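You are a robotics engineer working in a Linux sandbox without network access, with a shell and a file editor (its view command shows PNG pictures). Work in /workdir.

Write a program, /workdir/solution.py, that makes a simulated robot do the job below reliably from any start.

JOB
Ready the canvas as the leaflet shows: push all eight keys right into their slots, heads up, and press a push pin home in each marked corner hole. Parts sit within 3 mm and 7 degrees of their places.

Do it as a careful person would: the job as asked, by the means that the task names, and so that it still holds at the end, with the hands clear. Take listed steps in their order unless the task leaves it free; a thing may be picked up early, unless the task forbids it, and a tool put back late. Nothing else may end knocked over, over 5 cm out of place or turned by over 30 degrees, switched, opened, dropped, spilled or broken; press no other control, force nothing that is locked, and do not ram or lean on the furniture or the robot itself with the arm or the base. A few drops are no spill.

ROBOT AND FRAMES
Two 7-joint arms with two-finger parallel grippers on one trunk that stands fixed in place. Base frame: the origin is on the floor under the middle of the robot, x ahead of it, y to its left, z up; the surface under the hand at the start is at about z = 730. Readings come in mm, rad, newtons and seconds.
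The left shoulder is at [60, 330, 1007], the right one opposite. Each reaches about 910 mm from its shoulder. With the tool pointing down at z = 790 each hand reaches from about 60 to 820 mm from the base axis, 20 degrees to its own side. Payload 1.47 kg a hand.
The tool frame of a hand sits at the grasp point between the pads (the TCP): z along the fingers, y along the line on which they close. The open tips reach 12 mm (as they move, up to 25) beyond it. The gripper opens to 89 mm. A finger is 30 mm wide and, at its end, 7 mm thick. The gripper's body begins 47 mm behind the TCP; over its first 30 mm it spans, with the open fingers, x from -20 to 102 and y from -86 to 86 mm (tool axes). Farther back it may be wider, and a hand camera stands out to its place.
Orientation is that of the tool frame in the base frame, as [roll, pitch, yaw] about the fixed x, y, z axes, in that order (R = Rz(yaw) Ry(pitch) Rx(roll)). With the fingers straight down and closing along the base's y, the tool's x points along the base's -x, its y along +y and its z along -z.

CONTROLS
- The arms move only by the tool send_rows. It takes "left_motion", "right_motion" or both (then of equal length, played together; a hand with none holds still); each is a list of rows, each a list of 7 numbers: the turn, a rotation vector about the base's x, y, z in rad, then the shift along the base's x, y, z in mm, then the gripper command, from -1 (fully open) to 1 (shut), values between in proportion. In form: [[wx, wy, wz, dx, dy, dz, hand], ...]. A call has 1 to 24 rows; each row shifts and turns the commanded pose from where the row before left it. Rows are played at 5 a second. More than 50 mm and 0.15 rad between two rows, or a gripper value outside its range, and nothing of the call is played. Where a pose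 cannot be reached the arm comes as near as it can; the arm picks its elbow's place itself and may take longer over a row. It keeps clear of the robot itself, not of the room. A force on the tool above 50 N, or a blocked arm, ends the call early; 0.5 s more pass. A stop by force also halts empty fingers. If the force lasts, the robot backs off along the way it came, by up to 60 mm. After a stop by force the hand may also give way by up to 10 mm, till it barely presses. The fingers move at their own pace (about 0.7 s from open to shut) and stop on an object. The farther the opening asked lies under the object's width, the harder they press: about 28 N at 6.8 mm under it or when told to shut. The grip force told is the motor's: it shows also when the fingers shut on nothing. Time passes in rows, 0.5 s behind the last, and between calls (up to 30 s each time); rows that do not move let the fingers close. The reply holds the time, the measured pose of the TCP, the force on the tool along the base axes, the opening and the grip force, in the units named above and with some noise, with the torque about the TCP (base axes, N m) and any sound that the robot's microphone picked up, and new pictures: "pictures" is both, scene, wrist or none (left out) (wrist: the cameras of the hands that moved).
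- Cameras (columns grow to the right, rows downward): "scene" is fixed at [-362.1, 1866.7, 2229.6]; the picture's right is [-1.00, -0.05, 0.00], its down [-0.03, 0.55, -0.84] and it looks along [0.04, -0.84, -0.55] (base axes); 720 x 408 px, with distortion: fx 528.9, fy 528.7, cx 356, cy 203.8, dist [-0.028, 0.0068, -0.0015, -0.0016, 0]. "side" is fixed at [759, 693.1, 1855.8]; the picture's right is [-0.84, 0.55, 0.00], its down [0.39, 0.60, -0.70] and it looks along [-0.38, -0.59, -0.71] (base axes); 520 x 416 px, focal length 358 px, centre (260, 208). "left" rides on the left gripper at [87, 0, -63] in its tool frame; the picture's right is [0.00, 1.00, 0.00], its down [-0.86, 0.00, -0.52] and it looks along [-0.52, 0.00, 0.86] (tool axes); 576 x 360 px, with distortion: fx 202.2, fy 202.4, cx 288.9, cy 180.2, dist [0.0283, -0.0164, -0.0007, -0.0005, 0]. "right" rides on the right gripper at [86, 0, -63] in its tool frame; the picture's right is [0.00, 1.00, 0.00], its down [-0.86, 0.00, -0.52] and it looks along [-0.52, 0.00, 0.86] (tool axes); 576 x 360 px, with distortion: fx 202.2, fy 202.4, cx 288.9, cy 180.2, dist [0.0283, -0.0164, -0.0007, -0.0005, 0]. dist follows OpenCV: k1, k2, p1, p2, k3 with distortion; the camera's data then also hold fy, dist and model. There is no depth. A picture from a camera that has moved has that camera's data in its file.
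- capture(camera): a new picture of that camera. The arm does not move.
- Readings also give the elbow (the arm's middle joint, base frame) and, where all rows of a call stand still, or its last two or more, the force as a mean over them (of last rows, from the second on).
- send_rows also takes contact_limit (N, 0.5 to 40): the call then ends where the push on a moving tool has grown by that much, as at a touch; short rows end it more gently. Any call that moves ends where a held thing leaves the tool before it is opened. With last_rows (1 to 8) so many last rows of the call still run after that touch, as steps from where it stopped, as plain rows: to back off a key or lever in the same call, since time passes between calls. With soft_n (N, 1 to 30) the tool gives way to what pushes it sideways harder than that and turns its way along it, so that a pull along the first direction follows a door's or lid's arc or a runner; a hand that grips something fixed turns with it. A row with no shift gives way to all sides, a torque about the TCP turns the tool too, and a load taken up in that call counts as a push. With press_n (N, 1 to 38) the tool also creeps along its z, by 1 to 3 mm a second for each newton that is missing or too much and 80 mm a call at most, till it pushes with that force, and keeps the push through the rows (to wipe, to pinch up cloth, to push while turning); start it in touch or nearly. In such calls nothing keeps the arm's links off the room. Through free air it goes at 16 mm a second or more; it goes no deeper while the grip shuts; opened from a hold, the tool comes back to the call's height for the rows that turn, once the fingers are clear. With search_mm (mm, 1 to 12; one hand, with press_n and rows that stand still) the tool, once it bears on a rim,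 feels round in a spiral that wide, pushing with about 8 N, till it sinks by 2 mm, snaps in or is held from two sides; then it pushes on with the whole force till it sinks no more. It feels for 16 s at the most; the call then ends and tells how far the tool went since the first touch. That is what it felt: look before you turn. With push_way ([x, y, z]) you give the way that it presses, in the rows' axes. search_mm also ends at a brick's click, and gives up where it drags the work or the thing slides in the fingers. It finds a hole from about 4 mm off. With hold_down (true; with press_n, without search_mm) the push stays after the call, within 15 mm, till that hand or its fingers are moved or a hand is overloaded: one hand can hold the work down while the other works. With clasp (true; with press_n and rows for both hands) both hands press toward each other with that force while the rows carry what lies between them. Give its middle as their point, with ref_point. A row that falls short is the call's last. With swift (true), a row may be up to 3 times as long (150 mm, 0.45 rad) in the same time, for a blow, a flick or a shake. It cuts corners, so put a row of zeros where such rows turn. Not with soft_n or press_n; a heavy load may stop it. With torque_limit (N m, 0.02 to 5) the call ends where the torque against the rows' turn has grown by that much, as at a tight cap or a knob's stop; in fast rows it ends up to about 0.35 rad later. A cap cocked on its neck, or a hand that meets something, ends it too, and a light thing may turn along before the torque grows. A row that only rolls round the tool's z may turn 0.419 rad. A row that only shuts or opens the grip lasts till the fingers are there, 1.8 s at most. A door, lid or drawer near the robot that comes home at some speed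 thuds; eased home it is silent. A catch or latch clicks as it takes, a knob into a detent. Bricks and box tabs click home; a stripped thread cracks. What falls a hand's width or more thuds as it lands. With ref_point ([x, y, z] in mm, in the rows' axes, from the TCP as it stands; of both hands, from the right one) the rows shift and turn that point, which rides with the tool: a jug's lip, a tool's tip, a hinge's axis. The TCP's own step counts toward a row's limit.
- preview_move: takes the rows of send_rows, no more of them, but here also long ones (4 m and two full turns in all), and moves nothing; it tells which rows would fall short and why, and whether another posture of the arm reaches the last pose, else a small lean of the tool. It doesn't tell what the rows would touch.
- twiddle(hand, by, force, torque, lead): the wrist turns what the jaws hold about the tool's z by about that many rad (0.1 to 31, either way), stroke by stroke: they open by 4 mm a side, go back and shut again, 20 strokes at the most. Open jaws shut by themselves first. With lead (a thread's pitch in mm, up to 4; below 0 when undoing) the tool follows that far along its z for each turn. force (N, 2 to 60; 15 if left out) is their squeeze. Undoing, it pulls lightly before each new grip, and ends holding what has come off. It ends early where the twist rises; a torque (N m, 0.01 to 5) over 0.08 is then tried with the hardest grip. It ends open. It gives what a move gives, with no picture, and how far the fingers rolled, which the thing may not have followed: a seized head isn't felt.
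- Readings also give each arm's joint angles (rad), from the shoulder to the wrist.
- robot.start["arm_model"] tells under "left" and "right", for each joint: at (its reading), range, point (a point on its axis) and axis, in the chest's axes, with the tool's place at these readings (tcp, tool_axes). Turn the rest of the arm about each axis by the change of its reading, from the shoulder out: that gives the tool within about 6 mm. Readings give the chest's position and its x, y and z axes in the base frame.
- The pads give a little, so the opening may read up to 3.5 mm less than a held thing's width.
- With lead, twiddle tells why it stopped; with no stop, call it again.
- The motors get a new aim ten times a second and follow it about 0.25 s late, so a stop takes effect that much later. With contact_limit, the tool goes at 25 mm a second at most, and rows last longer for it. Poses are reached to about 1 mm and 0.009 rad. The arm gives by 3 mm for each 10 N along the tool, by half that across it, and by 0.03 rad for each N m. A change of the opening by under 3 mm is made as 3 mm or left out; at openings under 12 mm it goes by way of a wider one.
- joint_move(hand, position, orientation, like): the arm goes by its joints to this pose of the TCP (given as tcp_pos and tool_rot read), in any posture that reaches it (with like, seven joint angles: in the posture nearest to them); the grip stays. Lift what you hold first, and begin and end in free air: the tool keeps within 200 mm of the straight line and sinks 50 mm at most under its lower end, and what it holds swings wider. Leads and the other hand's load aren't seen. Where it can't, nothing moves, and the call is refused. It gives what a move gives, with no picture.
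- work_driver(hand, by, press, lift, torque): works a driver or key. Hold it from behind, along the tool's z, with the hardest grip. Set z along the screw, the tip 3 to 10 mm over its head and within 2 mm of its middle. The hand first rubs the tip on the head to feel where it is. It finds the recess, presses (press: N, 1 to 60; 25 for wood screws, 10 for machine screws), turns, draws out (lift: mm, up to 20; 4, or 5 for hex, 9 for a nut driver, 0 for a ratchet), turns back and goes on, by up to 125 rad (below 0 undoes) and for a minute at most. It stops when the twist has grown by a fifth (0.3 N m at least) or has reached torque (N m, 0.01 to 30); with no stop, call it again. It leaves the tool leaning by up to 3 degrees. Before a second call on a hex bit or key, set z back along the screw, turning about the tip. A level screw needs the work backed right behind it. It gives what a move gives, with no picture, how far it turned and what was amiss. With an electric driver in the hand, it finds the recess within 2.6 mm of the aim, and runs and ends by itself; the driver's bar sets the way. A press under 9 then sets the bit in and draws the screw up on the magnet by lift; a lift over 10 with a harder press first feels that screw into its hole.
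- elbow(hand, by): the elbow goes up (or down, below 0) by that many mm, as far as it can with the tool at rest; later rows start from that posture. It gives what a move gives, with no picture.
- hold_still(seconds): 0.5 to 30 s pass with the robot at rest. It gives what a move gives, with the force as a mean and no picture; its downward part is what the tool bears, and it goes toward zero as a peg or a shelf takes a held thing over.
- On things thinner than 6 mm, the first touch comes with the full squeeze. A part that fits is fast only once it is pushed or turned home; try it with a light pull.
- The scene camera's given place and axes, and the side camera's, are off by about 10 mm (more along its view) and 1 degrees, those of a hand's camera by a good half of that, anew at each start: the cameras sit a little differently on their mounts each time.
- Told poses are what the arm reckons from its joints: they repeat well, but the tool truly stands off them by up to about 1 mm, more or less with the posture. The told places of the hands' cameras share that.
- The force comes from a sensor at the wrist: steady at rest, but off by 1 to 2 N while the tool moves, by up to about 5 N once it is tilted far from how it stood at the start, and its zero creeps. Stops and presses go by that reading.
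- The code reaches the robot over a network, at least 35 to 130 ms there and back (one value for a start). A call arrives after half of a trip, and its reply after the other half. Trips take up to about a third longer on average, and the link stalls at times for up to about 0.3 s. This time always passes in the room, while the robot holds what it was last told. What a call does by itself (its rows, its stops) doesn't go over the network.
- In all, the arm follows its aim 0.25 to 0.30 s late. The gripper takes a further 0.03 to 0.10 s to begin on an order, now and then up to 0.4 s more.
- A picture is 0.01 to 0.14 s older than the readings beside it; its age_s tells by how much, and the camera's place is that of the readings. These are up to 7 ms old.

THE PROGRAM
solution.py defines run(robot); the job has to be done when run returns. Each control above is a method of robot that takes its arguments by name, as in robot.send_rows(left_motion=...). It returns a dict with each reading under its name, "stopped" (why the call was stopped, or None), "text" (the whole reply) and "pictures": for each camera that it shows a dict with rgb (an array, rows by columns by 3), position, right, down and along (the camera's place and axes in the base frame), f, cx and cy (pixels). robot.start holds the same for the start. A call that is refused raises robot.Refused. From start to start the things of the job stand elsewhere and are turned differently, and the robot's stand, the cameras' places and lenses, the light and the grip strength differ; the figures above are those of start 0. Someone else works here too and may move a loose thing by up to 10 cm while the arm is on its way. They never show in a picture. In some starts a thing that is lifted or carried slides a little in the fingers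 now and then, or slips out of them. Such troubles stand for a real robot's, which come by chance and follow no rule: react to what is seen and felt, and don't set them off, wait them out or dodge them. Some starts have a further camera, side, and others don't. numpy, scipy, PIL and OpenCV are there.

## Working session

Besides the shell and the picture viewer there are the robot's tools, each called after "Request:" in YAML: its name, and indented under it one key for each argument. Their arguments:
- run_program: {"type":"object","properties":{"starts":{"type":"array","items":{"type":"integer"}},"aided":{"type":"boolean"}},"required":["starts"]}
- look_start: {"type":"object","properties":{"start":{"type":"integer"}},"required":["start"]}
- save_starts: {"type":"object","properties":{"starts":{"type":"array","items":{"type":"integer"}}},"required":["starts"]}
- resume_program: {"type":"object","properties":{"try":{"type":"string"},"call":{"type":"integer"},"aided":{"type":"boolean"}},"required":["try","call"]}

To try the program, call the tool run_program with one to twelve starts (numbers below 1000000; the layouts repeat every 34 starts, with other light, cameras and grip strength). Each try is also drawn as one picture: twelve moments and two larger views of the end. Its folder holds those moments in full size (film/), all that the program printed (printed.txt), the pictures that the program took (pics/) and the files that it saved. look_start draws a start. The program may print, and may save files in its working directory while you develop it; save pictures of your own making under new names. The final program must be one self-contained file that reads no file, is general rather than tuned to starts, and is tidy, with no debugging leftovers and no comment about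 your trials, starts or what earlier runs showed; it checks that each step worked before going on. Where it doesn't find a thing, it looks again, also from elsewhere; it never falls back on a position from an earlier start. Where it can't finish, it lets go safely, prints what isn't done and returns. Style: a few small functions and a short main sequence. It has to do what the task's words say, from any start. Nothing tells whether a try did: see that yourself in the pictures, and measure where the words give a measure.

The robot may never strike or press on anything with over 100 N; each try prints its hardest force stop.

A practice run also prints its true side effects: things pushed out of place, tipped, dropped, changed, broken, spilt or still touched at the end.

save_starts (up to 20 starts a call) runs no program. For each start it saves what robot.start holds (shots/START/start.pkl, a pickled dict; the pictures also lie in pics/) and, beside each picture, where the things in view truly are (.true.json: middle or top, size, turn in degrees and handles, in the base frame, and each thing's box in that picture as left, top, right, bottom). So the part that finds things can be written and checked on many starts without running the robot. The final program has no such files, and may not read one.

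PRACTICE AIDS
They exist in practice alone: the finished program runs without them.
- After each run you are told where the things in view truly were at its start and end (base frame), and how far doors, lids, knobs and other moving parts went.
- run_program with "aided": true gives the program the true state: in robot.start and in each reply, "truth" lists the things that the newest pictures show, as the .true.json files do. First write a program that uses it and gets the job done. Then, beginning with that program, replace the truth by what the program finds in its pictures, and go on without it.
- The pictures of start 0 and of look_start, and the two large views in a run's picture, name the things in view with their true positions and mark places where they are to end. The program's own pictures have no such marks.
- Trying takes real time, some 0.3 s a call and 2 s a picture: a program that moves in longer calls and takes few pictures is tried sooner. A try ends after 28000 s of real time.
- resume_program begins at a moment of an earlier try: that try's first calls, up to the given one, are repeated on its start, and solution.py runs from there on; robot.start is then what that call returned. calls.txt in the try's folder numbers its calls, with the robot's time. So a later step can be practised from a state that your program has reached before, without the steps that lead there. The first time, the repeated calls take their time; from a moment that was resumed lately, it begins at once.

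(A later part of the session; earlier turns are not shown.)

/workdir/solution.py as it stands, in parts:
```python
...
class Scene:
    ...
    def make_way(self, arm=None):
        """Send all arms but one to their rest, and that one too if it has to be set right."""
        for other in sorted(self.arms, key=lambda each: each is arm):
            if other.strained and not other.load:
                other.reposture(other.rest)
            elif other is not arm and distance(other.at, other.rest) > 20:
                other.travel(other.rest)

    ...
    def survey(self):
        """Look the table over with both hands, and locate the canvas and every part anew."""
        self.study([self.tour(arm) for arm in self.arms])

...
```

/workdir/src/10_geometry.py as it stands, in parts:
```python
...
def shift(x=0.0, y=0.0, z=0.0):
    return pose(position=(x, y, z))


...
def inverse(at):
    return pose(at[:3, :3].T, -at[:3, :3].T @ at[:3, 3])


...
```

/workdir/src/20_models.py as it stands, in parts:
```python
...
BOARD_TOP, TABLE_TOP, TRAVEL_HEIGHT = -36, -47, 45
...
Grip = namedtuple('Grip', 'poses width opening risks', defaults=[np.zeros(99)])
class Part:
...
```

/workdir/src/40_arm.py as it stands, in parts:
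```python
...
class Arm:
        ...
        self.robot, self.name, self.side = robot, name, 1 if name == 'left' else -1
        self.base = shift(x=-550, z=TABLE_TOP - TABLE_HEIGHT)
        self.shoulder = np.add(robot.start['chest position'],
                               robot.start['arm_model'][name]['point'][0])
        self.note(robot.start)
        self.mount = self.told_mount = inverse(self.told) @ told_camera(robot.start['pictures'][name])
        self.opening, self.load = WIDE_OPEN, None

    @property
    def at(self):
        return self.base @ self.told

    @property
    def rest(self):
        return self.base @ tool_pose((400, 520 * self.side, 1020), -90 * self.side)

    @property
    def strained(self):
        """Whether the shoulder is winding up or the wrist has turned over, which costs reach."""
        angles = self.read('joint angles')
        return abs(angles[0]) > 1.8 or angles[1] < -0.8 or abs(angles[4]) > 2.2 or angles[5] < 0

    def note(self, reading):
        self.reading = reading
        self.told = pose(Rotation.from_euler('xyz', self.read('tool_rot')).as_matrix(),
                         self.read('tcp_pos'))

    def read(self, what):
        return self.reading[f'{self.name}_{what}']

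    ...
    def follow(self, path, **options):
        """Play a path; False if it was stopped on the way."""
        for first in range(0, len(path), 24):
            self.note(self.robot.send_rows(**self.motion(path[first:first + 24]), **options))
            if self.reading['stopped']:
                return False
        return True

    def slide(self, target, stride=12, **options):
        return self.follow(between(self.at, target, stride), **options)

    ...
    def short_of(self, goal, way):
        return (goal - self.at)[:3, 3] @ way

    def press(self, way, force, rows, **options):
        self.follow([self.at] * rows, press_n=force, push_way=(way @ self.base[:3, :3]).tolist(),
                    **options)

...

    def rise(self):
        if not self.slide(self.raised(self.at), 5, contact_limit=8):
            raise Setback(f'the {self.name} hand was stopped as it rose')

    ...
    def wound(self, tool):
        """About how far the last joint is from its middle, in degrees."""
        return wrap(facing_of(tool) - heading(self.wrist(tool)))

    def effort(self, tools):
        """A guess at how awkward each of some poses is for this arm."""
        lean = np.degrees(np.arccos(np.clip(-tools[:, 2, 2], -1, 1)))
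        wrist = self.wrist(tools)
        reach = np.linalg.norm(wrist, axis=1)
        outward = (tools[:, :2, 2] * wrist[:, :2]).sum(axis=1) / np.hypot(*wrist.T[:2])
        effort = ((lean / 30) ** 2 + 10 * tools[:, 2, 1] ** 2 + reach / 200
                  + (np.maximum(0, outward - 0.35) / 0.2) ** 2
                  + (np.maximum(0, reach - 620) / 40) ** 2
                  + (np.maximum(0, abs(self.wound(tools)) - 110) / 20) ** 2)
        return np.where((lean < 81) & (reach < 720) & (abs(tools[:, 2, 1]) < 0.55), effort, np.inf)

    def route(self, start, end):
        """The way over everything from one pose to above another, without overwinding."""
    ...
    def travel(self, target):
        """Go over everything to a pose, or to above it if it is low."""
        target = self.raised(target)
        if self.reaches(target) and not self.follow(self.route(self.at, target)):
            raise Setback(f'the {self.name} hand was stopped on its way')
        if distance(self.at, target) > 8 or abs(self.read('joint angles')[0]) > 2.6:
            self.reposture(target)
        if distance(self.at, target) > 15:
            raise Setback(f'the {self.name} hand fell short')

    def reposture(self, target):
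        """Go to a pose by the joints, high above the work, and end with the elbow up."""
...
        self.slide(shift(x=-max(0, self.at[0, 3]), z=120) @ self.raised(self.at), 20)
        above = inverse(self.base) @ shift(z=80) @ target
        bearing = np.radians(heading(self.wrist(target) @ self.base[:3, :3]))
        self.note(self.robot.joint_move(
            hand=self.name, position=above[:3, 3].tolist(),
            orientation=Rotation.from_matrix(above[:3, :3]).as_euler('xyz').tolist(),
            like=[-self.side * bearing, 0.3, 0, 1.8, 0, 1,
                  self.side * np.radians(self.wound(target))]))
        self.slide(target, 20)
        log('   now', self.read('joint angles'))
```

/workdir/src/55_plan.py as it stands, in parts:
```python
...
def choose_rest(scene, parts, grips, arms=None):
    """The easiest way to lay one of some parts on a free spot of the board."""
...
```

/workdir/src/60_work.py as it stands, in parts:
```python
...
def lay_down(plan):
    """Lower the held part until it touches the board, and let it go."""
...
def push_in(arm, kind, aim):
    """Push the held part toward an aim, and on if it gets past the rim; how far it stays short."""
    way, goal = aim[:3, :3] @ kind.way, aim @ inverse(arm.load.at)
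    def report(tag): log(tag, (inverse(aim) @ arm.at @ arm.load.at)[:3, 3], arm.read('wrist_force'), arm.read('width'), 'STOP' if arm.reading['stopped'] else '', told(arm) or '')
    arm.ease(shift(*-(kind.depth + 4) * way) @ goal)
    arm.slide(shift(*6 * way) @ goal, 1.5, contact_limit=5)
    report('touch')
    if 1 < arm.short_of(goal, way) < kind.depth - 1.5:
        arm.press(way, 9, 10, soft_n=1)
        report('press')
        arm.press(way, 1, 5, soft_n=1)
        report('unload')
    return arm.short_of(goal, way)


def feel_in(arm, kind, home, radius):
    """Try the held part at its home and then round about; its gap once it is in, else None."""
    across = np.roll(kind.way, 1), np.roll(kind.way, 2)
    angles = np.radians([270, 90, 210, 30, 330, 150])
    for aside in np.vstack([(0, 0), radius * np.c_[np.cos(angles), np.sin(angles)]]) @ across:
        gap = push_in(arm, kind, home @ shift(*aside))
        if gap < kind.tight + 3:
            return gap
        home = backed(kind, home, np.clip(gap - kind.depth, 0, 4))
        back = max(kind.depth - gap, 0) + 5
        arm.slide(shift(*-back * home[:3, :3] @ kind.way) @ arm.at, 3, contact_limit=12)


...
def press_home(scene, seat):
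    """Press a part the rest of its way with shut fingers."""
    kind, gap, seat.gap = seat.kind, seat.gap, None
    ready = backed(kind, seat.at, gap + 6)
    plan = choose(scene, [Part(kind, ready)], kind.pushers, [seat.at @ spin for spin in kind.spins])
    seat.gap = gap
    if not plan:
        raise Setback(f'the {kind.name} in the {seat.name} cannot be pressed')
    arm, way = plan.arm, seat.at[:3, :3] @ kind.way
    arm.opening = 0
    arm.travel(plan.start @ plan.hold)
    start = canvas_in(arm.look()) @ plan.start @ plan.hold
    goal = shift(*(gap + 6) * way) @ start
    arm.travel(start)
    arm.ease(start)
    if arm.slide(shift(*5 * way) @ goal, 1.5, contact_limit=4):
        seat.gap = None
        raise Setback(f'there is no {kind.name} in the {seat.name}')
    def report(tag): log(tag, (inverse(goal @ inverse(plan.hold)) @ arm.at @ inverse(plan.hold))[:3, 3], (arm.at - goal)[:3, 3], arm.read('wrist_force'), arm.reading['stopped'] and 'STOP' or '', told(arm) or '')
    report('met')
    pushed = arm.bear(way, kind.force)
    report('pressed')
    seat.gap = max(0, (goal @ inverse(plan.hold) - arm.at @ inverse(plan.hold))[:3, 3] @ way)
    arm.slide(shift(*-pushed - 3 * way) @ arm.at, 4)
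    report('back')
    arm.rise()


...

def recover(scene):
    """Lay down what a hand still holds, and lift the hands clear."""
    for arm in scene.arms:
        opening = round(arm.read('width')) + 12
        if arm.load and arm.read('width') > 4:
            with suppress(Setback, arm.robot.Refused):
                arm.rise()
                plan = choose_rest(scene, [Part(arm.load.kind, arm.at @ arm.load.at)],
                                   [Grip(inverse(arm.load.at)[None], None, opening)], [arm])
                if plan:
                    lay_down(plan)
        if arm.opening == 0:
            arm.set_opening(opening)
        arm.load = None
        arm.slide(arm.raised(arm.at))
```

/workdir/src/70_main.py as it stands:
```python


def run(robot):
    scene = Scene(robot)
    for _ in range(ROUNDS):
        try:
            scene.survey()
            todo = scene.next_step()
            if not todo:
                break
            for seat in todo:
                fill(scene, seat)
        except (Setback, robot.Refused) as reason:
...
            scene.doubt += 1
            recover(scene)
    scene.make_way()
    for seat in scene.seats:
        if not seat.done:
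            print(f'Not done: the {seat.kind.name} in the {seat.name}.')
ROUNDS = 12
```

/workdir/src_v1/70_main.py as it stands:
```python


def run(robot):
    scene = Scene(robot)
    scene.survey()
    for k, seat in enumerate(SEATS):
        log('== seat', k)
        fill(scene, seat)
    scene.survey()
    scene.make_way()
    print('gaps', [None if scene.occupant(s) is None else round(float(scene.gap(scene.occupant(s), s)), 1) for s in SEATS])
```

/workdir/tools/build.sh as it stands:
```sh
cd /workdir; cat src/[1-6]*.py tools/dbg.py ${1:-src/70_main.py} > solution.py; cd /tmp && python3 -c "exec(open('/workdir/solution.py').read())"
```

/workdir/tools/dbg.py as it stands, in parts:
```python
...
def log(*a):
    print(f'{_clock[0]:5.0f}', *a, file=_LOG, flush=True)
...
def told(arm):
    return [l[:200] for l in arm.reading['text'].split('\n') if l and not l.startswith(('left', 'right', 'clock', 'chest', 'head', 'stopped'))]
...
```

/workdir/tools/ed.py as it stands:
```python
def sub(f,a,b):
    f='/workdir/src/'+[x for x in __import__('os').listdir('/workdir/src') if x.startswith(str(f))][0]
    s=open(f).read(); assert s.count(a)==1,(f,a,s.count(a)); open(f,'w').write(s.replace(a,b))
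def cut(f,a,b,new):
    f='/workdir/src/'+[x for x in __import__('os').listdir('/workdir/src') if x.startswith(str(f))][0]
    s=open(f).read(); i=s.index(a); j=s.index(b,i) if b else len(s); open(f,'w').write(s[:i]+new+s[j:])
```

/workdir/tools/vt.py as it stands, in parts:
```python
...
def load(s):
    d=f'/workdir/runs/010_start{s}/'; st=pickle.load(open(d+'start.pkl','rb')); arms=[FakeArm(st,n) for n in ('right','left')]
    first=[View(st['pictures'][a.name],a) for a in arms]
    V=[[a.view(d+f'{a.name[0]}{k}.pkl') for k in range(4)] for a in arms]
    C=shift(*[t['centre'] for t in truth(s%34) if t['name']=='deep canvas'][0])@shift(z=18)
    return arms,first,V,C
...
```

View /workdir/view/a.png

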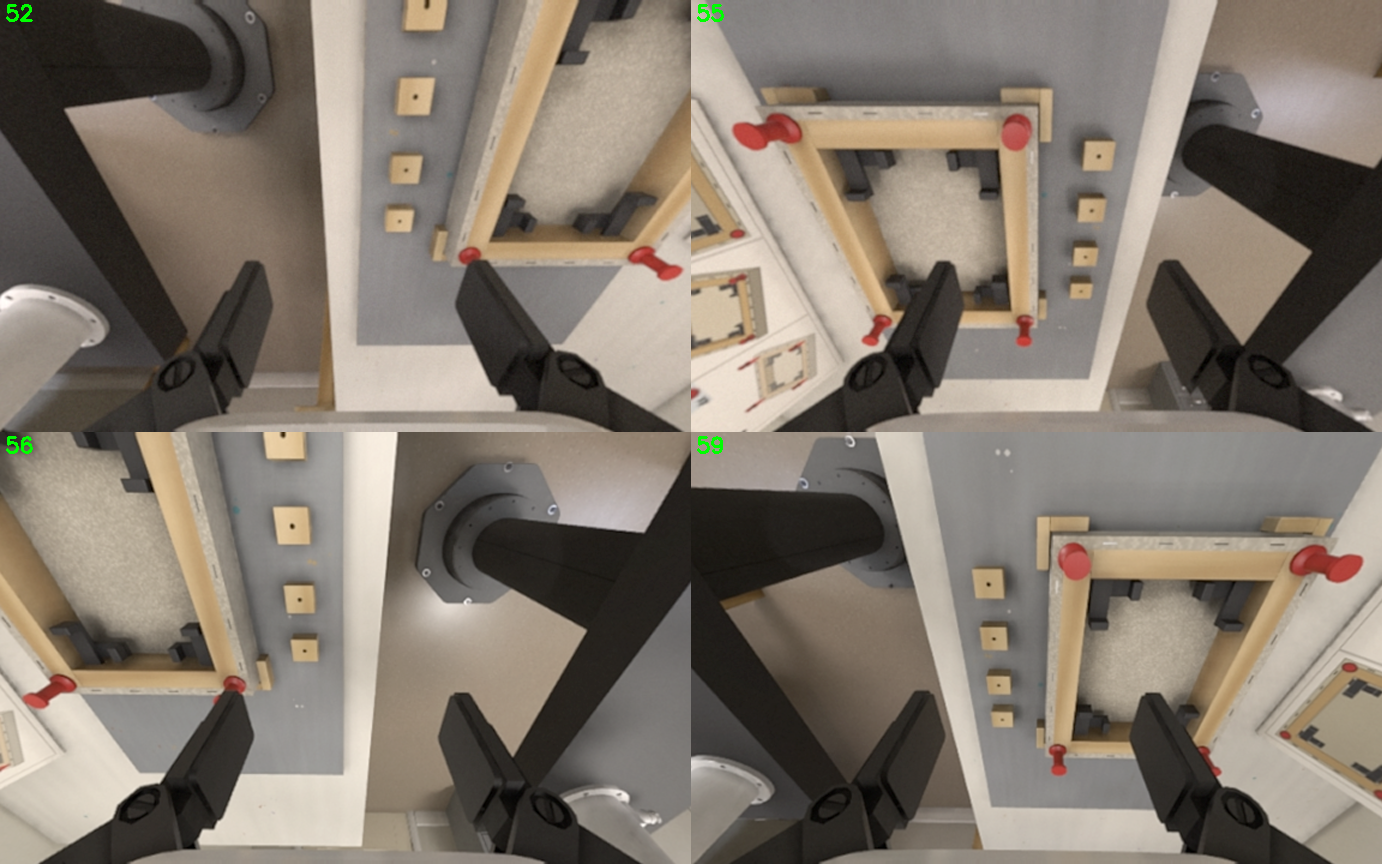

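```bash
cd /workdir; grep -A16 -m1 "pin 0 .*lean 32" runs/016_start96/log.txt | cut -c1-170; for s in 93 79 96 99 66 67; do grep -E "pin 0 |pressed|snap" runs/016_start$s/log.txt | awk '/PLAN/{printf "\n'$s' %s %s ", $3, $(NF-8)} /snap/{printf "snap@%s ", $(NF-2)} /pressed/{sub(/.*pressed/,""); printf "%s", $0}'; done; echo; python3 tools/ins.py key '016*' | awk '{printf "%s %s | ", $(NF-1), $NF}' | sed 's/[^ ]*\] //g'; python3 tools/ins.py pin '016*' | cut -c1-190
```

```text
  636 PLAN left pin 0 [ 86. 112.  68.] lean 32@-165 camz 0.5 w 37 r 626 -> [ 86. 112.  56.] lean 32@-165 camz 0.5 w 37 r 626 risk 0.0
  639 v60 canvas 0.94 [ 0.37 -0.76  0.13] 0.05
  645 met [-0.04  0.79  5.92] [0.86 0.19 5.92] [0.7, 0.7, 1.9] STOP 
  645    bear [0. 0. 0.] [0.7, 0.7, 1.9] 
  646    bear [ 0.6 -0.3 -0.1] [0.2, 1.0, 6.8] 
  647    bear [ 1.   0.1 -1. ] [0.9, 1.1, 11.3] 
  648    bear [ 1.4 -0.  -1.8] [0.8, 1.1, 15.1] 
  649    bear [ 0.1  -0.11 -5.8 ] [0.1, 1.6, 16.1] ['heard: snap']
  650    bear [ 0.4  -0.11 -6.  ] [-1.9, 2.3, 21.4] 
  651    bear [ 0.7  -0.11 -6.3 ] [-3.3, 2.7, 26.8] 
  652    bear [ 0.7  -0.11 -6.4 ] [-3.3, 2.7, 29.8] 
  653    bear [ 0.7  -0.11 -6.4 ] [-3.3, 2.8, 31.4] 
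  654    bear [ 0.7  -0.11 -6.4 ] [-3.4, 2.8, 32.6] 
  654 pressed [ 1.16  3.3  -0.44] [ 1.57  0.08 -0.48] [-3.4, 2.8, 32.6]  
  656 back [0.54 0.66 7.92] [ 0.86 -0.3   7.93] [0.4, 0.7, 1.2]  
  657 == near left hole
  657 PLAN left pin 17.7 [-157.  -28.   21.] lean 10@150 camz 0.2 w 8 r 533 -> [-89. 113.  42.] lean 10@165 camz 0.2 w 6 r 527 risk 0.0

93 left 32@120 snap@25.2]  [-0.33  0.96 -1.05] [-0.6  -0.05 -1.07] [-7.4, 2.9, 30.8]  
93 left 0@-45 snap@14.2]  [-2.25  0.45  0.45] [ 0.5  -0.95  0.43] [-4.7, 0.8, 31.9]  
93 right 32@-120 snap@23.5]  [ 0.76  1.95 -0.6 ] [ 0.41  0.93 -0.62] [-5.4, 1.0, 31.7]  
93 right 0@180 snap@24.6]  [0.75 0.01 0.43] [0.56 0.05 0.43] [-10.1, -1.8, 31.3]  
79 left 0@180 snap@12.8]  [ 2.37 -0.37 -0.73] [ 1.04 -0.25 -0.75] [-2.5, 2.3, 30.9]  
79 left 0@45 snap@17.1]  [ 1.7  -1.1  -0.43] [ 0.73 -1.11 -0.44] [-2.3, 1.9, 30.8]  
79 left 32@105 snap@16.0]  [-2.15  2.34 -0.97] [ 1.06 -0.29 -1.01] [-1.2, -1.0, 31.9]  
79 right 0@180 snap@14.5]  [2.01 0.   0.26] [ 1.26 -0.1   0.26] [-5.1, -6.0, 30.7]  
96 left 32@-165 snap@16.1]  [ 1.16  3.3  -0.44] [ 1.57  0.08 -0.48] [-3.4, 2.8, 32.6]  
96 left 0@-30 snap@20.0]  [-1.5  -0.31  0.03] [ 0.8  -0.05  0.02] [-11.0, 2.9, 31.2]  
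96 right 32@-135 snap@22.6]  [ 1.24  2.85 -0.18] [ 0.47  0.35 -0.24] [-5.2, 1.9, 33.1]  
96 right 0@15 snap@22.1]  [-0.64  0.39  1.18] [ 0.11 -0.86  1.18] [-13.7, -5.1, 33.0]  
99 left 32@165 snap@18.6]  [0.35 3.51 0.13] [ 1.37 -0.19  0.08] [-4.6, 0.4, 31.0]  
99 left 0@-45 snap@18.0]  [-2.64  0.26  0.23] [ 1.39 -1.07  0.22] [-7.5, 3.2, 31.2]  
99 right 32@-135 snap@15.9]  [ 2.25  1.62 -0.13] [ 0.92 -0.87 -0.17] [-3.0, 0.3, 31.0]  
99 right 0@180 snap@35.4] snap@35.4]  [0.27 0.83 0.47] [-0.24  0.75  0.46] [-9.5, -1.6, 35.4]  ['heard: snap']
66 left 0@180 snap@20.5]  [ 1.73 -0.8  -0.33] [ 0.67 -0.65 -0.35] [-7.3, 2.1, 32.2]  
66 left 0@-30 snap@23.0]  [-1.42 -0.3   0.19] [ 1.   -0.15  0.19] [-9.5, 1.9, 33.2]  
66 right 0@180 snap@12.3]  [2.42 0.28 0.15] [1.5  0.09 0.14] [-3.9, -5.1, 30.5]  
66 right 0@-135 snap@20.8]  [ 0.72 -0.31 -0.1 ] [ 0.39 -0.14 -0.1 ] [-6.3, -6.0, 33.2]  
67 left 0@180 snap@14.5]  [ 2.02 -0.63 -0.05] [ 0.79 -0.2  -0.07] [-5.2, 2.0, 31.7]  
67 left 0@135 snap@10.9]  [-0.96  1.63 -0.54] [ 1.39 -0.19 -0.54] [-7.2, 2.8, 31.8]  
67 right 0@180 snap@12.7]  [1.42 1.48 0.63] [0.99 0.28 0.62] [-3.8, -4.3, 32.3]  
67 right 0@180 snap@17.6]  [ 1.95  0.74 -0.28] [ 1.2   0.84 -0.29] [-7.7, -5.2, 31.5]  
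T-1.7 | T-2.2 | T-2.0 | T-1.5 | T20.0 T-0.1 | T-0.4 | T-3.0 | T-1.2 | T-1.2 | T-1.8 | T-1.3 | T-2.2 | T-0.8 | T-0.0 | T-1.5 | T-0.3 | T-1.4 | T-2.1 | T-1.9 | T-1.1 | T-0.9 | T-0.5 | T-2.7 | T-1.1 | T-0.2 | T-1.5 | T-1.8 | T-2.0 | T-0.6 | T-0.2 | T-1.4 | T0.7 | T-0.8 | T-0.8 | T-0.8 | T-1.9 | T-1.0 | T-0.7 | T-0.4 | T0.3 | T-0.8 | T-1.6 | T-1.2 | T-1.6 | T-0.1 | T0.5 | T-0.9 | T-1.4 | 66 518 l 10@165 0.2 w17.6 c0.86 L1.00[-2.1 0.3 -0.4 0.5 0.1 -0.1] T7.5 P4.9 U5.0
66 574 l 10@165 0.2 w17.6 c0.95 L1.00[1.0 0.3 0.1 0.4 -0.1 0.3] T6.4 P4.7 U4.8
66 624 l 10@150 0.2 w17.6 c0.78 L1.00[0.3 0.4 0.0 0.4 -0.0 0.6] T8.2 P5.5 U5.6
66 713 r 70@-105 0.9 w18.1 c0.80 L0.92[-0.6 0.2 -1.3 -0.2 0.0 -0.3] T6.6 P4.8 U4.9
67 434 l 10@165 0.2 w17.6 c0.92 L1.00[0.3 -0.3 0.3 0.7 -0.1 1.0] T9.1 P6.7 U6.5
67 489 l 10@165 0.2 w17.6 c0.99 L1.00[0.5 -0.7 0.2 1.2 -0.1 1.0] T8.7 P5.7 U5.8
67 633 l 40@-150 -0.6 w18.0 c0.87 L1.00[-2.0 1.2 0.5 -0.1 0.1 1.5] T12.4 T12.5 T7.5 P5.0 U5.0
67 747 l 80@180 1.0 w17.6 c0.79 L0.83[0.0 0.4 0.4 -0.9 -0.0 -0.7] T12.4 T8.0 P5.1 U5.2
79 474 l 10@165 0.2 w17.7 c0.95 L0.93[-0.3 -0.3 -0.1 0.0 0.1 -0.3] T8.6 P5.5 U5.3
79 527 l 10@165 0.2 w17.7 c0.99 L0.93[-0.1 -0.1 -0.2 0.3 0.0 0.5] T9.0 P6.0 U5.9
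79 612 l 60@-165 0.9 w17.7 c0.75 L0.83[0.5 2.4 1.0 -0.2 0.0 0.3] T10.8 T10.8 T14.6 T12.0 T12.1 T11.3 T11.9 L0.83[-0.9 0.8 -0.4 -0.1 0.1 0.4] T9.9 P7.3 U7.2
79 756 r 70@-105 0.9 w18.0 c0.79 L0.90[-1.1 1.7 -2.1 -0.7 0.1 -0.1] T7.5 P4.7 U4.7
93 500 l 20@165 0.3 w17.7 c0.91 L0.93[0.7 -0.2 0.6 -0.3 -0.1 -0.3] T7.7 P6.3 U6.1
93 555 l 10@150 0.2 w17.7 c0.99 L1.00[0.1 0.2 -0.1 0.0 0.0 -0.7] T12.5 T12.4 T7.6 P5.0 U4.9
93 614 r 70@150 0.9 w17.7 c0.44 L0.93[-0.4 0.8 -0.9 -0.6 0.0 -0.3] T9.5 P7.0 U6.9
93 716 l 70@180 0.9 w17.7 c0.79 L0.93[0.1 3.2 -0.2 -1.1 0.0 -0.2] T10.4 P7.3 U7.2
96 602 l 20@165 0.3 w17.5 c0.90 L0.97[0.3 -0.2 0.4 -0.4 -0.1 -0.3] T6.9 P5.3 U5.2
96 657 l 10@165 0.2 w17.5 c0.99 L1.00[1.1 -0.3 0.2 -0.1 -0.2 -0.1] T8.3 P5.4 U5.6
96 735 l 80@-165 1.0 w17.5 c0.76 L1.00[0.5 1.3 4.3 -1.2 -0.1 -0.4] T9.7 P9.7 U14.1 T11.7 T11.6 T11.6 T6.8 P5.6 U8.1 T5.9 P5.9 U7.8
96 934 r 80@-105 1.0 w17.5 c0.75 L0.91[-1.1 1.0 -3.7 -1.1 -0.2 0.6] T11.9 T11.9 T12.0 T8.3 P7.7 U7.7
99 427 l 30@165 0.5 w17.6 c0.87 L0.90[0.1 -0.3 -0.1 -0.0 0.0 0.2] T9.2 P6.7 U6.5
99 479 l 10@150 0.2 w17.6 c0.98 L0.68[0.1 -0.6 -0.0 -0.0 0.0 0.3] T9.1 P5.8 U6.0
99 531 r 50@-120 0.8 w17.6 c0.77 L0.80[-1.1 0.4 0.4 0.4 0.1 0.1] T8.3 P5.5 U5.4
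99 585 r 60@150 0.9 w18.0 c0.74 L0.86[1.5 4.5 2.6 -1.2 -0.1 0.2] T12.3 T8.0 P5.4 U5.4
```

```bash
cd /workdir; grep -A16 "^  735 PLAN" runs/016_start96/log.txt | cut -c1-130; cat > /tmp/e.py <<'E'
exec(open('/workdir/tools/ed.py').read())
sub(40,'''    @property
    def rest(self):''','''    @property
    def force(self):
        return self.base[:3, :3] @ self.read('wrist_force')

    @property
    def rest(self):''')
cut(40,'''    def press(self''','''    def rise(self''','''    def press(self, way, force, rows):
        """Push along a way with a force, yielding to all sides."""
        self.follow([self.at] * rows, press_n=max(1, force), soft_n=1,
                    push_way=(way @ self.base[:3, :3]).tolist())

    def bear(self, way, force):
        """Press in a straight line up to a force or a snap, and let off; the farthest pose reached."""
        line, idle, total = self.at, self.force, np.zeros(3)
        for _ in range(14):
            missing = force + (self.force - idle) @ way
            log('   bear', (self.at - line)[:3, 3], self.read('wrist_force'), told(self) or '')
            if missing < 2 or 'snap' in self.reading['text']:
                break
            step = (line - self.at)[:3, 3] + 0.15 * (self.force - idle)
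            step += (min(5, 0.4 * missing) - step @ way) * way
            total += step
            if not self.slide(shift(*step) @ self.at, 3):
                break
        return total

''')
sub(40,'''"""Press in a straight line up to a force or a snap, and let off; the farthest pose reached."""''','''"""Press in a straight line up to a force or a snap; returns the shift that this took."""''')
sub(40,'''                  + (np.maximum(0, reach - 620) / 40) ** 2
''','''                  + (np.maximum(0, abs(reach - 480) - 140) / 40) ** 2
''')
cut(40,'''        self.note(self.robot.joint_move(''','''        self.slide(target, 20)''','''        with suppress(self.robot.Refused):
            self.note(self.robot.joint_move(
                hand=self.name, position=above[:3, 3].tolist(),
                orientation=Rotation.from_matrix(above[:3, :3]).as_euler('xyz').tolist(),
                like=[-self.side * bearing, 0.3, 0, 1.8, 0, 1,
                      self.side * np.radians(self.wound(target))]))
''')
sub(40,'''        self.slide(target, 20)
''','''        self.follow(self.route(self.at, target))
''')
sub(60,'''    arm.slide(shift(*6 * way)''','''    bias = -arm.force @ way
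    arm.slide(shift(*6 * way)''')
sub(60,'arm.press(way, 9, 10, soft_n=1)','arm.press(way, bias + 9, 10)')
sub(60,'arm.press(way, 1, 5, soft_n=1)','arm.press(way, bias + 1.5, 5)')
sub(60,'gap < kind.tight + 3:','gap < kind.tight + 3.5:')
sub(60,'''    seat.gap = max(0, (goal @ inverse(plan.hold) - arm.at @ inverse(plan.hold))[:3, 3] @ way)
''','''    seat.gap = 0 if 'snap' in arm.reading['text'] else max(0, arm.short_of(goal, way))
''')
cut(60,'''def recover(''',None if False else '''        if arm.opening == 0:''','''def recover(scene):
    """Lay down what a hand still holds, and lift the hands clear."""
    for arm in scene.arms:
        opening = round(arm.read('width')) + 12
        if arm.load and arm.read('width') > 1.5:
            with suppress(Setback, arm.robot.Refused):
                arm.rise()
                plan = choose_rest(scene, [Part(arm.load.kind, arm.at @ arm.load.at)],
                                   [Grip(inverse(arm.load.at)[None], None, opening)], [arm])
                if plan:
                    lay_down(plan)
        if arm.load and arm.read('width') > 1.5:
            arm.slide(shift(z=BOARD_TOP - arm.at[2, 3]) @ arm.at, 4, contact_limit=3)
''')
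E
python3 /tmp/e.py; sed -n '/^def recover/,$p' src/60_work.py; sed -n '/def reposture/,$p' src/40_arm.py
```

```text
  735 PLAN left pin 17.7 [-59. 231.  -8.] lean 15@2 camz -0.3 w 10 r 628 -> [  68. -117.   30.] lean 80@-165 camz 1.0 w 62 r 687 r
  738 v66 refit pin 0.95 [ 0.57  0.29 -0.44]
  745 gripped 17.5 [-0.13 -0.08  0.24] [0.4, 0.3, -0.2]
  754 v67 canvas 0.76 [ 0.77 -0.7  -0.81] 0.13
  754 load 1.00 rot [0.52 1.33 4.27] mid [-1.25 -0.15 -0.43] 100 98 99
  760 touch [-1.09  0.53  9.74] [-1.2, 1.8, 5.0] 17.5 STOP 
  763 press [-1.12  0.47  9.73] [-1.8, 2.9, 8.4] 17.5  
  765 unload [-1.08 -0.1  14.14] [-1.1, 1.7, 4.3] 17.5  
  770 touch [ 0.92 -0.17 11.69] [-0.9, 1.6, 5.3] 17.5 STOP 
  774 touch [ 0.11  0.61 11.56] [-1.2, 1.8, 5.5] 17.5 STOP 
  777 touch [ 0.23  1.11 11.61] [-1.0, 1.7, 5.3] 17.5 STOP 
  783 touch [-0.1  -0.21  6.84] [-0.2, 1.4, 4.1] 17.5 STOP 
  786 press [-0.11 -0.15  5.64] [-2.3, 2.8, 9.6] 17.5  
  787 unload [-0.53 -0.37  8.11] [-1.6, 2.1, 1.8] 17.5  
  794 touch [0.95 0.6  5.94] [-0.9, 2.9, 3.5] 17.5 STOP 
  796 press [0.81 0.55 5.86] [-0.1, 2.6, 8.6] 17.5  
  798 unload [-0.06  0.19  7.75] [-1.7, 2.4, 1.8] 17.5  
def recover(scene):
    """Lay down what a hand still holds, and lift the hands clear."""
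    for arm in scene.arms:
        opening = round(arm.read('width')) + 12
        if arm.load and arm.read('width') > 1.5:
            with suppress(Setback, arm.robot.Refused):
                arm.rise()
                plan = choose_rest(scene, [Part(arm.load.kind, arm.at @ arm.load.at)],
                                   [Grip(inverse(arm.load.at)[None], None, opening)], [arm])
                if plan:
                    lay_down(plan)
        if arm.load and arm.read('width') > 1.5:
            arm.slide(shift(z=BOARD_TOP - arm.at[2, 3]) @ arm.at, 4, contact_limit=3)
        if arm.opening == 0:
            arm.set_opening(opening)
        arm.load = None
        arm.slide(arm.raised(arm.at))
    def reposture(self, target):
        """Go to a pose by the joints, high above the work, and end with the elbow up."""
        log('   REPOSTURE', self.read('joint angles'), getattr(self, 'why', '')[:120])
        self.slide(shift(x=-max(0, self.at[0, 3]), z=120) @ self.raised(self.at), 20)
        above = inverse(self.base) @ shift(z=80) @ target
        bearing = np.radians(heading(self.wrist(target) @ self.base[:3, :3]))
        with suppress(self.robot.Refused):
            self.note(self.robot.joint_move(
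                hand=self.name, position=above[:3, 3].tolist(),
                orientation=Rotation.from_matrix(above[:3, :3]).as_euler('xyz').tolist(),
                like=[-self.side * bearing, 0.3, 0, 1.8, 0, 1,
                      self.side * np.radians(self.wound(target))]))
        self.follow(self.route(self.at, target))
        log('   now', self.read('joint angles'))
```

```bash
cd /workdir; cat > /tmp/e.py <<'E'
exec(open('/workdir/tools/ed.py').read())
sub(70,'''        try:
            scene.survey()''','''        try:
            recover(scene)
            scene.survey()''')
sub(70,'''            recover(scene)
    scene.make_way()''','''    with suppress(Setback, robot.Refused):
        recover(scene)
        scene.make_way()''')
sub(70,'ROUNDS = 12','ROUNDS = 14')
E
python3 /tmp/e.py && bash tools/build.sh && python3 -c "import ast;ast.parse(open('solution.py').read())"; cat src/70_main.py
```

```text
def run(robot):
    scene = Scene(robot)
    for _ in range(ROUNDS):
        try:
            recover(scene)
            scene.survey()
            todo = scene.next_step()
            if not todo:
                break
            for seat in todo:
                fill(scene, seat)
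        except (Setback, robot.Refused) as reason:
            print(f'Looking again: {reason}.'); log('SETBACK', reason, [(a.reading['stopped'], a.read('wrist_force'), a.read('width')) for a in scene.arms if a.reading['stopped']])
            scene.doubt += 1
    with suppress(Setback, robot.Refused):
        recover(scene)
        scene.make_way()
    for seat in scene.seats:
        if not seat.done:
            print(f'Not done: the {seat.kind.name} in the {seat.name}.')
ROUNDS = 14
```

Request:
run_program:
  starts: [103,105,106,108,110,111,112,114]

```text
start 103: the program ran to its end; ended at 769 s after 553 calls; force stops 0; side effects: none; picture: runs/017_start103/film.png
truly, at the start (base frame, mm): canvas key middle [451.0, 333.0, 748.0], turned -94.0 degrees; canvas key middle [451.0, -93.0, 748.0], turned 93.0 degrees; canvas key middle [504.0, 333.0, 748.0], turned -85.0 degrees; canvas key middle [505.0, -93.0, 748.0], turned 88.0 degrees; canvas key middle [561.0, 333.0, 748.0], turned -94.0 degrees; canvas key middle [561.0, -93.0, 748.0], turned 93.0 degrees; canvas key middle [614.0, 333.0, 748.0], turned -85.0 degrees; canvas key middle [615.0, -93.0, 748.0], turned 88.0 degrees; push pin middle [376.0, 206.0, 743.0], turned -159.0 degrees; push pin middle [425.0, 150.0, 764.0], turned -90.0 degrees; push pin middle [425.0, 90.0, 764.0], turned -90.0 degrees; push pin middle [394.0, 30.0, 750.0], turned 145.0 degrees; deep canvas middle [580.0, 120.0, 759.0], turned -90.0 degrees; canvas parts board middle [550.0, 120.0, 743.0], turned -90.0 degrees
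truly, at the end (base frame, mm): canvas key middle [638.0, 204.0, 763.0], turned 0.0 degrees; canvas key middle [638.0, 35.0, 763.0], turned 0.0 degrees; canvas key middle [521.0, 203.0, 763.0], turned 180.0 degrees; canvas key middle [638.0, 203.0, 769.0], turned 90.0 degrees; canvas key middle [521.0, 35.0, 763.0], turned 180.0 degrees; canvas key middle [521.0, 203.0, 769.0], turned 90.0 degrees; canvas key middle [638.0, 36.0, 769.0], turned -90.0 degrees; canvas key middle [521.0, 36.0, 769.0], turned -90.0 degrees; push pin middle [666.0, 8.0, 785.0], turned -139.0 degrees; push pin middle [666.0, 231.0, 785.0], turned -73.0 degrees; push pin middle [493.0, 232.0, 785.0], turned -66.0 degrees; push pin middle [492.0, 8.0, 785.0], turned -149.0 degrees; purple poured coaster middle [615.0, -605.0, 734.0], turned -86.0 degrees
Looking again: the grip on a key failed.

start 105: the program ran to its end; ended at 747 s after 527 calls; force stops 0; side effects: none; picture: runs/017_start105/film.png
truly, at the start (base frame, mm): canvas key middle [501.0, 133.0, 748.0], turned -94.0 degrees; canvas key middle [481.0, -296.0, 748.0], turned 122.0 degrees; canvas key middle [554.0, 133.0, 748.0], turned -85.0 degrees; canvas key middle [554.0, -293.0, 748.0], turned 88.0 degrees; canvas key middle [611.0, 133.0, 748.0], turned -94.0 degrees; canvas key middle [611.0, -293.0, 748.0], turned 93.0 degrees; canvas key middle [664.0, 133.0, 748.0], turned -85.0 degrees; canvas key middle [664.0, -293.0, 748.0], turned 88.0 degrees; push pin middle [432.0, -3.0, 748.0], turned -151.0 degrees; push pin middle [475.0, -50.0, 764.0], turned -90.0 degrees; push pin middle [475.0, -110.0, 764.0], turned -90.0 degrees; push pin middle [425.0, -213.0, 743.0], turned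 -125.0 degrees; canvas parts board middle [600.0, -80.0, 743.0], turned -90.0 degrees; deep canvas middle [630.0, -80.0, 759.0], turned -90.0 degrees
truly, at the end (base frame, mm): canvas key middle [689.0, 3.0, 763.0], turned 0.0 degrees; canvas key middle [689.0, -165.0, 763.0], turned 0.0 degrees; canvas key middle [572.0, 3.0, 763.0], turned 180.0 degrees; canvas key middle [572.0, -165.0, 763.0], turned -179.0 degrees; canvas key middle [689.0, -165.0, 769.0], turned -89.0 degrees; canvas key middle [689.0, 3.0, 769.0], turned 90.0 degrees; canvas key middle [572.0, -165.0, 769.0], turned -90.0 degrees; canvas key middle [572.0, 3.0, 769.0], turned 90.0 degrees; push pin middle [544.0, -193.0, 785.0], turned -146.0 degrees; push pin middle [717.0, 31.0, 785.0], turned -72.0 degrees; push pin middle [544.0, 31.0, 785.0], turned -91.0 degrees; push pin middle [717.0, -193.0, 785.0], turned -41.0 degrees

start 106: the program ran to its end; ended at 686 s after 512 calls; force stops 0; side effects: none; picture: runs/017_start106/film.png
truly, at the start (base frame, mm): canvas key middle [451.0, 183.0, 748.0], turned -94.0 degrees; canvas key middle [451.0, -243.0, 748.0], turned 93.0 degrees; canvas key middle [504.0, 183.0, 748.0], turned -85.0 degrees; canvas key middle [504.0, -243.0, 748.0], turned 88.0 degrees; canvas key middle [561.0, 183.0, 748.0], turned -94.0 degrees; canvas key middle [561.0, -243.0, 748.0], turned 93.0 degrees; canvas key middle [638.0, 177.0, 748.0], turned 80.0 degrees; canvas key middle [614.0, -243.0, 748.0], turned 88.0 degrees; push pin middle [368.0, 72.0, 743.0], turned -161.0 degrees; push pin middle [425.0, 0.0, 764.0], turned -90.0 degrees; push pin middle [425.0, -60.0, 764.0], turned -90.0 degrees; push pin middle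 [425.0, -115.0, 764.0], turned -90.0 degrees; deep canvas middle [580.0, -30.0, 759.0], turned -90.0 degrees; canvas parts board middle [550.0, -30.0, 743.0], turned -90.0 degrees
truly, at the end (base frame, mm): canvas key middle [638.0, 54.0, 763.0], turned 0.0 degrees; canvas key middle [638.0, -116.0, 763.0], turned 1.0 degrees; canvas key middle [521.0, 53.0, 763.0], turned 180.0 degrees; canvas key middle [521.0, -114.0, 763.0], turned -180.0 degrees; canvas key middle [638.0, -115.0, 769.0], turned -90.0 degrees; canvas key middle [522.0, 53.0, 769.0], turned 90.0 degrees; canvas key middle [638.0, 53.0, 769.0], turned 91.0 degrees; canvas key middle [521.0, -115.0, 769.0], turned -90.0 degrees; push pin middle [493.0, -143.0, 785.0], turned 177.0 degrees; push pin middle [666.0, 81.0, 785.0], turned -77.0 degrees; push pin middle [493.0, 81.0, 785.0], turned -73.0 degrees; push pin middle [666.0, -143.0, 785.0], turned -107.0 degrees; purple poured coaster middle [615.0, -755.0, 734.0], turned -86.0 degrees

start 108: the program ran to its end; ended at 804 s after 561 calls; force stops 0; side effects: none; picture: runs/017_start108/film.png
truly, at the start (base frame, mm): canvas key middle [401.0, 283.0, 748.0], turned -94.0 degrees; canvas key middle [401.0, -143.0, 748.0], turned 93.0 degrees; canvas key middle [454.0, 283.0, 748.0], turned -85.0 degrees; canvas key middle [455.0, -143.0, 748.0], turned 88.0 degrees; canvas key middle [511.0, 283.0, 748.0], turned -94.0 degrees; canvas key middle [511.0, -143.0, 748.0], turned 93.0 degrees; canvas key middle [564.0, 283.0, 748.0], turned -85.0 degrees; canvas key middle [565.0, -143.0, 748.0], turned 88.0 degrees; push pin middle [389.0, 195.0, 751.0], turned 52.0 degrees; push pin middle [375.0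, 100.0, 764.0], turned -90.0 degrees; push pin middle [334.0, 26.0, 748.0], turned -174.0 degrees; push pin middle [333.0, -23.0, 748.0], turned -165.0 degrees; deep canvas middle [530.0, 70.0, 759.0], turned -90.0 degrees; canvas parts board middle [500.0, 70.0, 743.0], turned -90.0 degrees
truly, at the end (base frame, mm): canvas key middle [588.0, 154.0, 763.0], turned 0.0 degrees; canvas key middle [588.0, -15.0, 763.0], turned 0.0 degrees; canvas key middle [471.0, 154.0, 763.0], turned -180.0 degrees; canvas key middle [471.0, -15.0, 763.0], turned -180.0 degrees; canvas key middle [588.0, -14.0, 769.0], turned -90.0 degrees; canvas key middle [587.0, 154.0, 769.0], turned 90.0 degrees; canvas key middle [471.0, -14.0, 769.0], turned -90.0 degrees; canvas key middle [471.0, 154.0, 769.0], turned 90.0 degrees; push pin middle [443.0, 182.0, 785.0], turned -161.0 degrees; push pin middle [616.0, 182.0, 785.0], turned -77.0 degrees; push pin middle [443.0, -42.0, 785.0], turned -94.0 degrees; push pin middle [616.0, -42.0, 785.0], turned -139.0 degrees; purple poured coaster middle [565.0, -655.0, 734.0], turned -86.0 degrees

start 110: the program ran to its end; ended at 767 s after 546 calls; force stops 0; side effects: none; picture: runs/017_start110/film.png
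truly, at the start (base frame, mm): canvas key middle [496.0, 344.0, 748.0], turned 1.0 degrees; canvas key middle [501.0, -93.0, 748.0], turned 93.0 degrees; canvas key middle [554.0, 333.0, 748.0], turned -85.0 degrees; canvas key middle [555.0, -93.0, 748.0], turned 88.0 degrees; canvas key middle [611.0, 333.0, 748.0], turned -94.0 degrees; canvas key middle [611.0, -93.0, 748.0], turned 93.0 degrees; canvas key middle [664.0, 333.0, 748.0], turned -85.0 degrees; canvas key middle [665.0, -93.0, 748.0], turned 88.0 degrees; push pin middle [405.0, 174.0, 740.0], turned 150.0 degrees; push pin middle [475.0, 150.0, 764.0], turned -90.0 degrees; push pin middle [475.0, 90.0, 764.0], turned -90.0 degrees; push pin middle [431.0, 30.0, 748.0], turned -172.0 degrees; deep canvas middle [630.0, 120.0, 759.0], turned -90.0 degrees; canvas parts board middle [600.0, 120.0, 743.0], turned -90.0 degrees
truly, at the end (base frame, mm): canvas key middle [688.0, 203.0, 763.0], turned 0.0 degrees; canvas key middle [688.0, 35.0, 763.0], turned 0.0 degrees; canvas key middle [571.0, 203.0, 763.0], turned 180.0 degrees; canvas key middle [688.0, 203.0, 769.0], turned 90.0 degrees; canvas key middle [571.0, 35.0, 763.0], turned 180.0 degrees; canvas key middle [572.0, 201.0, 769.0], turned 91.0 degrees; canvas key middle [688.0, 35.0, 769.0], turned -90.0 degrees; canvas key middle [571.0, 35.0, 769.0], turned -90.0 degrees; push pin middle [716.0, 7.0, 785.0], turned -40.0 degrees; push pin middle [716.0, 231.0, 785.0], turned -92.0 degrees; push pin middle [543.0, 231.0, 785.0], turned -73.0 degrees; push pin middle [543.0, 7.0, 785.0], turned 153.0 degrees; purple poured coaster middle [665.0, -605.0, 734.0], turned -86.0 degrees

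start 111: the program ran to its end; ended at 1027 s after 722 calls; force stops 0; side effects: none; picture: runs/017_start111/film.png
truly, at the start (base frame, mm): canvas key middle [551.0, 133.0, 748.0], turned -94.0 degrees; canvas key middle [551.0, -293.0, 748.0], turned 93.0 degrees; canvas key middle [604.0, 133.0, 748.0], turned -85.0 degrees; canvas key middle [604.0, -293.0, 748.0], turned 88.0 degrees; canvas key middle [661.0, 133.0, 748.0], turned -94.0 degrees; canvas key middle [661.0, -293.0, 748.0], turned 93.0 degrees; canvas key middle [714.0, 133.0, 748.0], turned -85.0 degrees; canvas key middle [714.0, -293.0, 748.0], turned 88.0 degrees; push pin middle [497.0, 13.0, 751.0], turned 153.0 degrees; push pin middle [494.0, -43.0, 750.0], turned 175.0 degrees; push pin middle [525.0, -110.0, 764.0], turned -90.0 degrees; push pin middle [461.0, -198.0, 740.0], turned -161.0 degrees; deep canvas middle [680.0, -80.0, 759.0], turned -90.0 degrees; canvas parts board middle [650.0, -80.0, 743.0], turned -90.0 degrees
truly, at the end (base frame, mm): canvas key middle [621.0, 3.0, 763.0], turned -180.0 degrees; canvas key middle [738.0, -165.0, 763.0], turned 0.0 degrees; canvas key middle [738.0, 3.0, 763.0], turned 0.0 degrees; canvas key middle [621.0, -164.0, 763.0], turned 180.0 degrees; canvas key middle [738.0, -165.0, 769.0], turned -90.0 degrees; canvas key middle [738.0, 3.0, 769.0], turned 90.0 degrees; canvas key middle [620.0, -165.0, 769.0], turned -90.0 degrees; canvas key middle [621.0, 3.0, 769.0], turned 90.0 degrees; push pin middle [593.0, 31.0, 785.0], turned -174.0 degrees; push pin middle [593.0, -193.0, 785.0], turned -116.0 degrees; push pin middle [766.0, 31.0, 785.0], turned -28.0 degrees; push pin middle [766.0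, -193.0, 785.0], turned -139.0 degrees
Looking again: the right hand was held up.
Looking again: the right hand was held up.
Looking again: the right hand was held up.

start 112: the program ran to its end; ended at 711 s after 511 calls; force stops 0; side effects: none; picture: runs/017_start112/film.png
truly, at the start (base frame, mm): canvas key middle [451.0, 333.0, 748.0], turned -94.0 degrees; canvas key middle [451.0, -93.0, 748.0], turned 93.0 degrees; canvas key middle [504.0, 333.0, 748.0], turned -85.0 degrees; canvas key middle [505.0, -93.0, 748.0], turned 88.0 degrees; canvas key middle [561.0, 333.0, 748.0], turned -94.0 degrees; canvas key middle [561.0, -93.0, 748.0], turned 93.0 degrees; canvas key middle [614.0, 333.0, 748.0], turned -85.0 degrees; canvas key middle [620.0, -106.0, 748.0], turned -24.0 degrees; push pin middle [425.0, 205.0, 764.0], turned -90.0 degrees; push pin middle [425.0, 150.0, 764.0], turned -90.0 degrees; push pin middle [425.0, 90.0, 764.0], turned -90.0 degrees; push pin middle [433.0, 0.0, 751.0], turned 147.0 degrees; deep canvas middle [580.0, 120.0, 759.0], turned -90.0 degrees; canvas parts board middle [550.0, 120.0, 743.0], turned -90.0 degrees
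truly, at the end (base frame, mm): canvas key middle [639.0, 204.0, 763.0], turned 0.0 degrees; canvas key middle [639.0, 35.0, 763.0], turned 0.0 degrees; canvas key middle [522.0, 203.0, 763.0], turned -180.0 degrees; canvas key middle [639.0, 203.0, 769.0], turned 90.0 degrees; canvas key middle [522.0, 35.0, 763.0], turned -180.0 degrees; canvas key middle [523.0, 203.0, 769.0], turned 91.0 degrees; canvas key middle [523.0, 35.0, 769.0], turned -90.0 degrees; canvas key middle [640.0, 35.0, 769.0], turned -89.0 degrees; push pin middle [667.0, 231.0, 785.0], turned -65.0 degrees; push pin middle [494.0, 231.0, 785.0], turned -74.0 degrees; push pin middle [667.0, 7.0, 785.0], turned -90.0 degrees; push pin middle [494.0, 7.0, 785.0], turned 122.0 degrees; purple poured coaster middle [615.0, -605.0, 734.0], turned -86.0 degrees

start 114: the program ran to its end; ended at 1127 s after 822 calls; force stops 0; side effects: none; picture: runs/017_start114/film.png
truly, at the start (base frame, mm): canvas key middle [501.0, 333.0, 748.0], turned -94.0 degrees; canvas key middle [501.0, -93.0, 748.0], turned 93.0 degrees; canvas key middle [554.0, 333.0, 748.0], turned -85.0 degrees; canvas key middle [555.0, -93.0, 748.0], turned 88.0 degrees; canvas key middle [611.0, 333.0, 748.0], turned -94.0 degrees; canvas key middle [611.0, -93.0, 748.0], turned 93.0 degrees; canvas key middle [678.0, 316.0, 748.0], turned -159.0 degrees; canvas key middle [665.0, -93.0, 748.0], turned 88.0 degrees; push pin middle [459.0, 235.0, 751.0], turned 156.0 degrees; push pin middle [418.0, 176.0, 740.0], turned 138.0 degrees; push pin middle [475.0, 90.0, 764.0], turned -90.0 degrees; push pin middle [434.0, -6.0, 748.0], turned -152.0 degrees; deep canvas middle [630.0, 120.0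, 759.0], turned -90.0 degrees; canvas parts board middle [600.0, 120.0, 743.0], turned -90.0 degrees
truly, at the end (base frame, mm): canvas key middle [689.0, 203.0, 763.0], turned 0.0 degrees; canvas key middle [689.0, 35.0, 763.0], turned -1.0 degrees; canvas key middle [572.0, 204.0, 763.0], turned -180.0 degrees; canvas key middle [572.0, 203.0, 769.0], turned 90.0 degrees; canvas key middle [572.0, 35.0, 763.0], turned 180.0 degrees; canvas key middle [689.0, 35.0, 769.0], turned -90.0 degrees; canvas key middle [689.0, 203.0, 769.0], turned 90.0 degrees; canvas key middle [572.0, 35.0, 769.0], turned -90.0 degrees; push pin middle [544.0, 231.0, 785.0], turned -139.0 degrees; push pin middle [717.0, 7.0, 785.0], turned 91.0 degrees; push pin middle [717.0, 231.0, 785.0], turned -81.0 degrees; push pin middle [544.0, 7.0, 785.0], turned 153.0 degrees; purple poured coaster middle [665.0, -605.0, 734.0], turned -86.0 degrees
Looking again: the right hand was held up.
Looking again: the pin has slipped too far.
```

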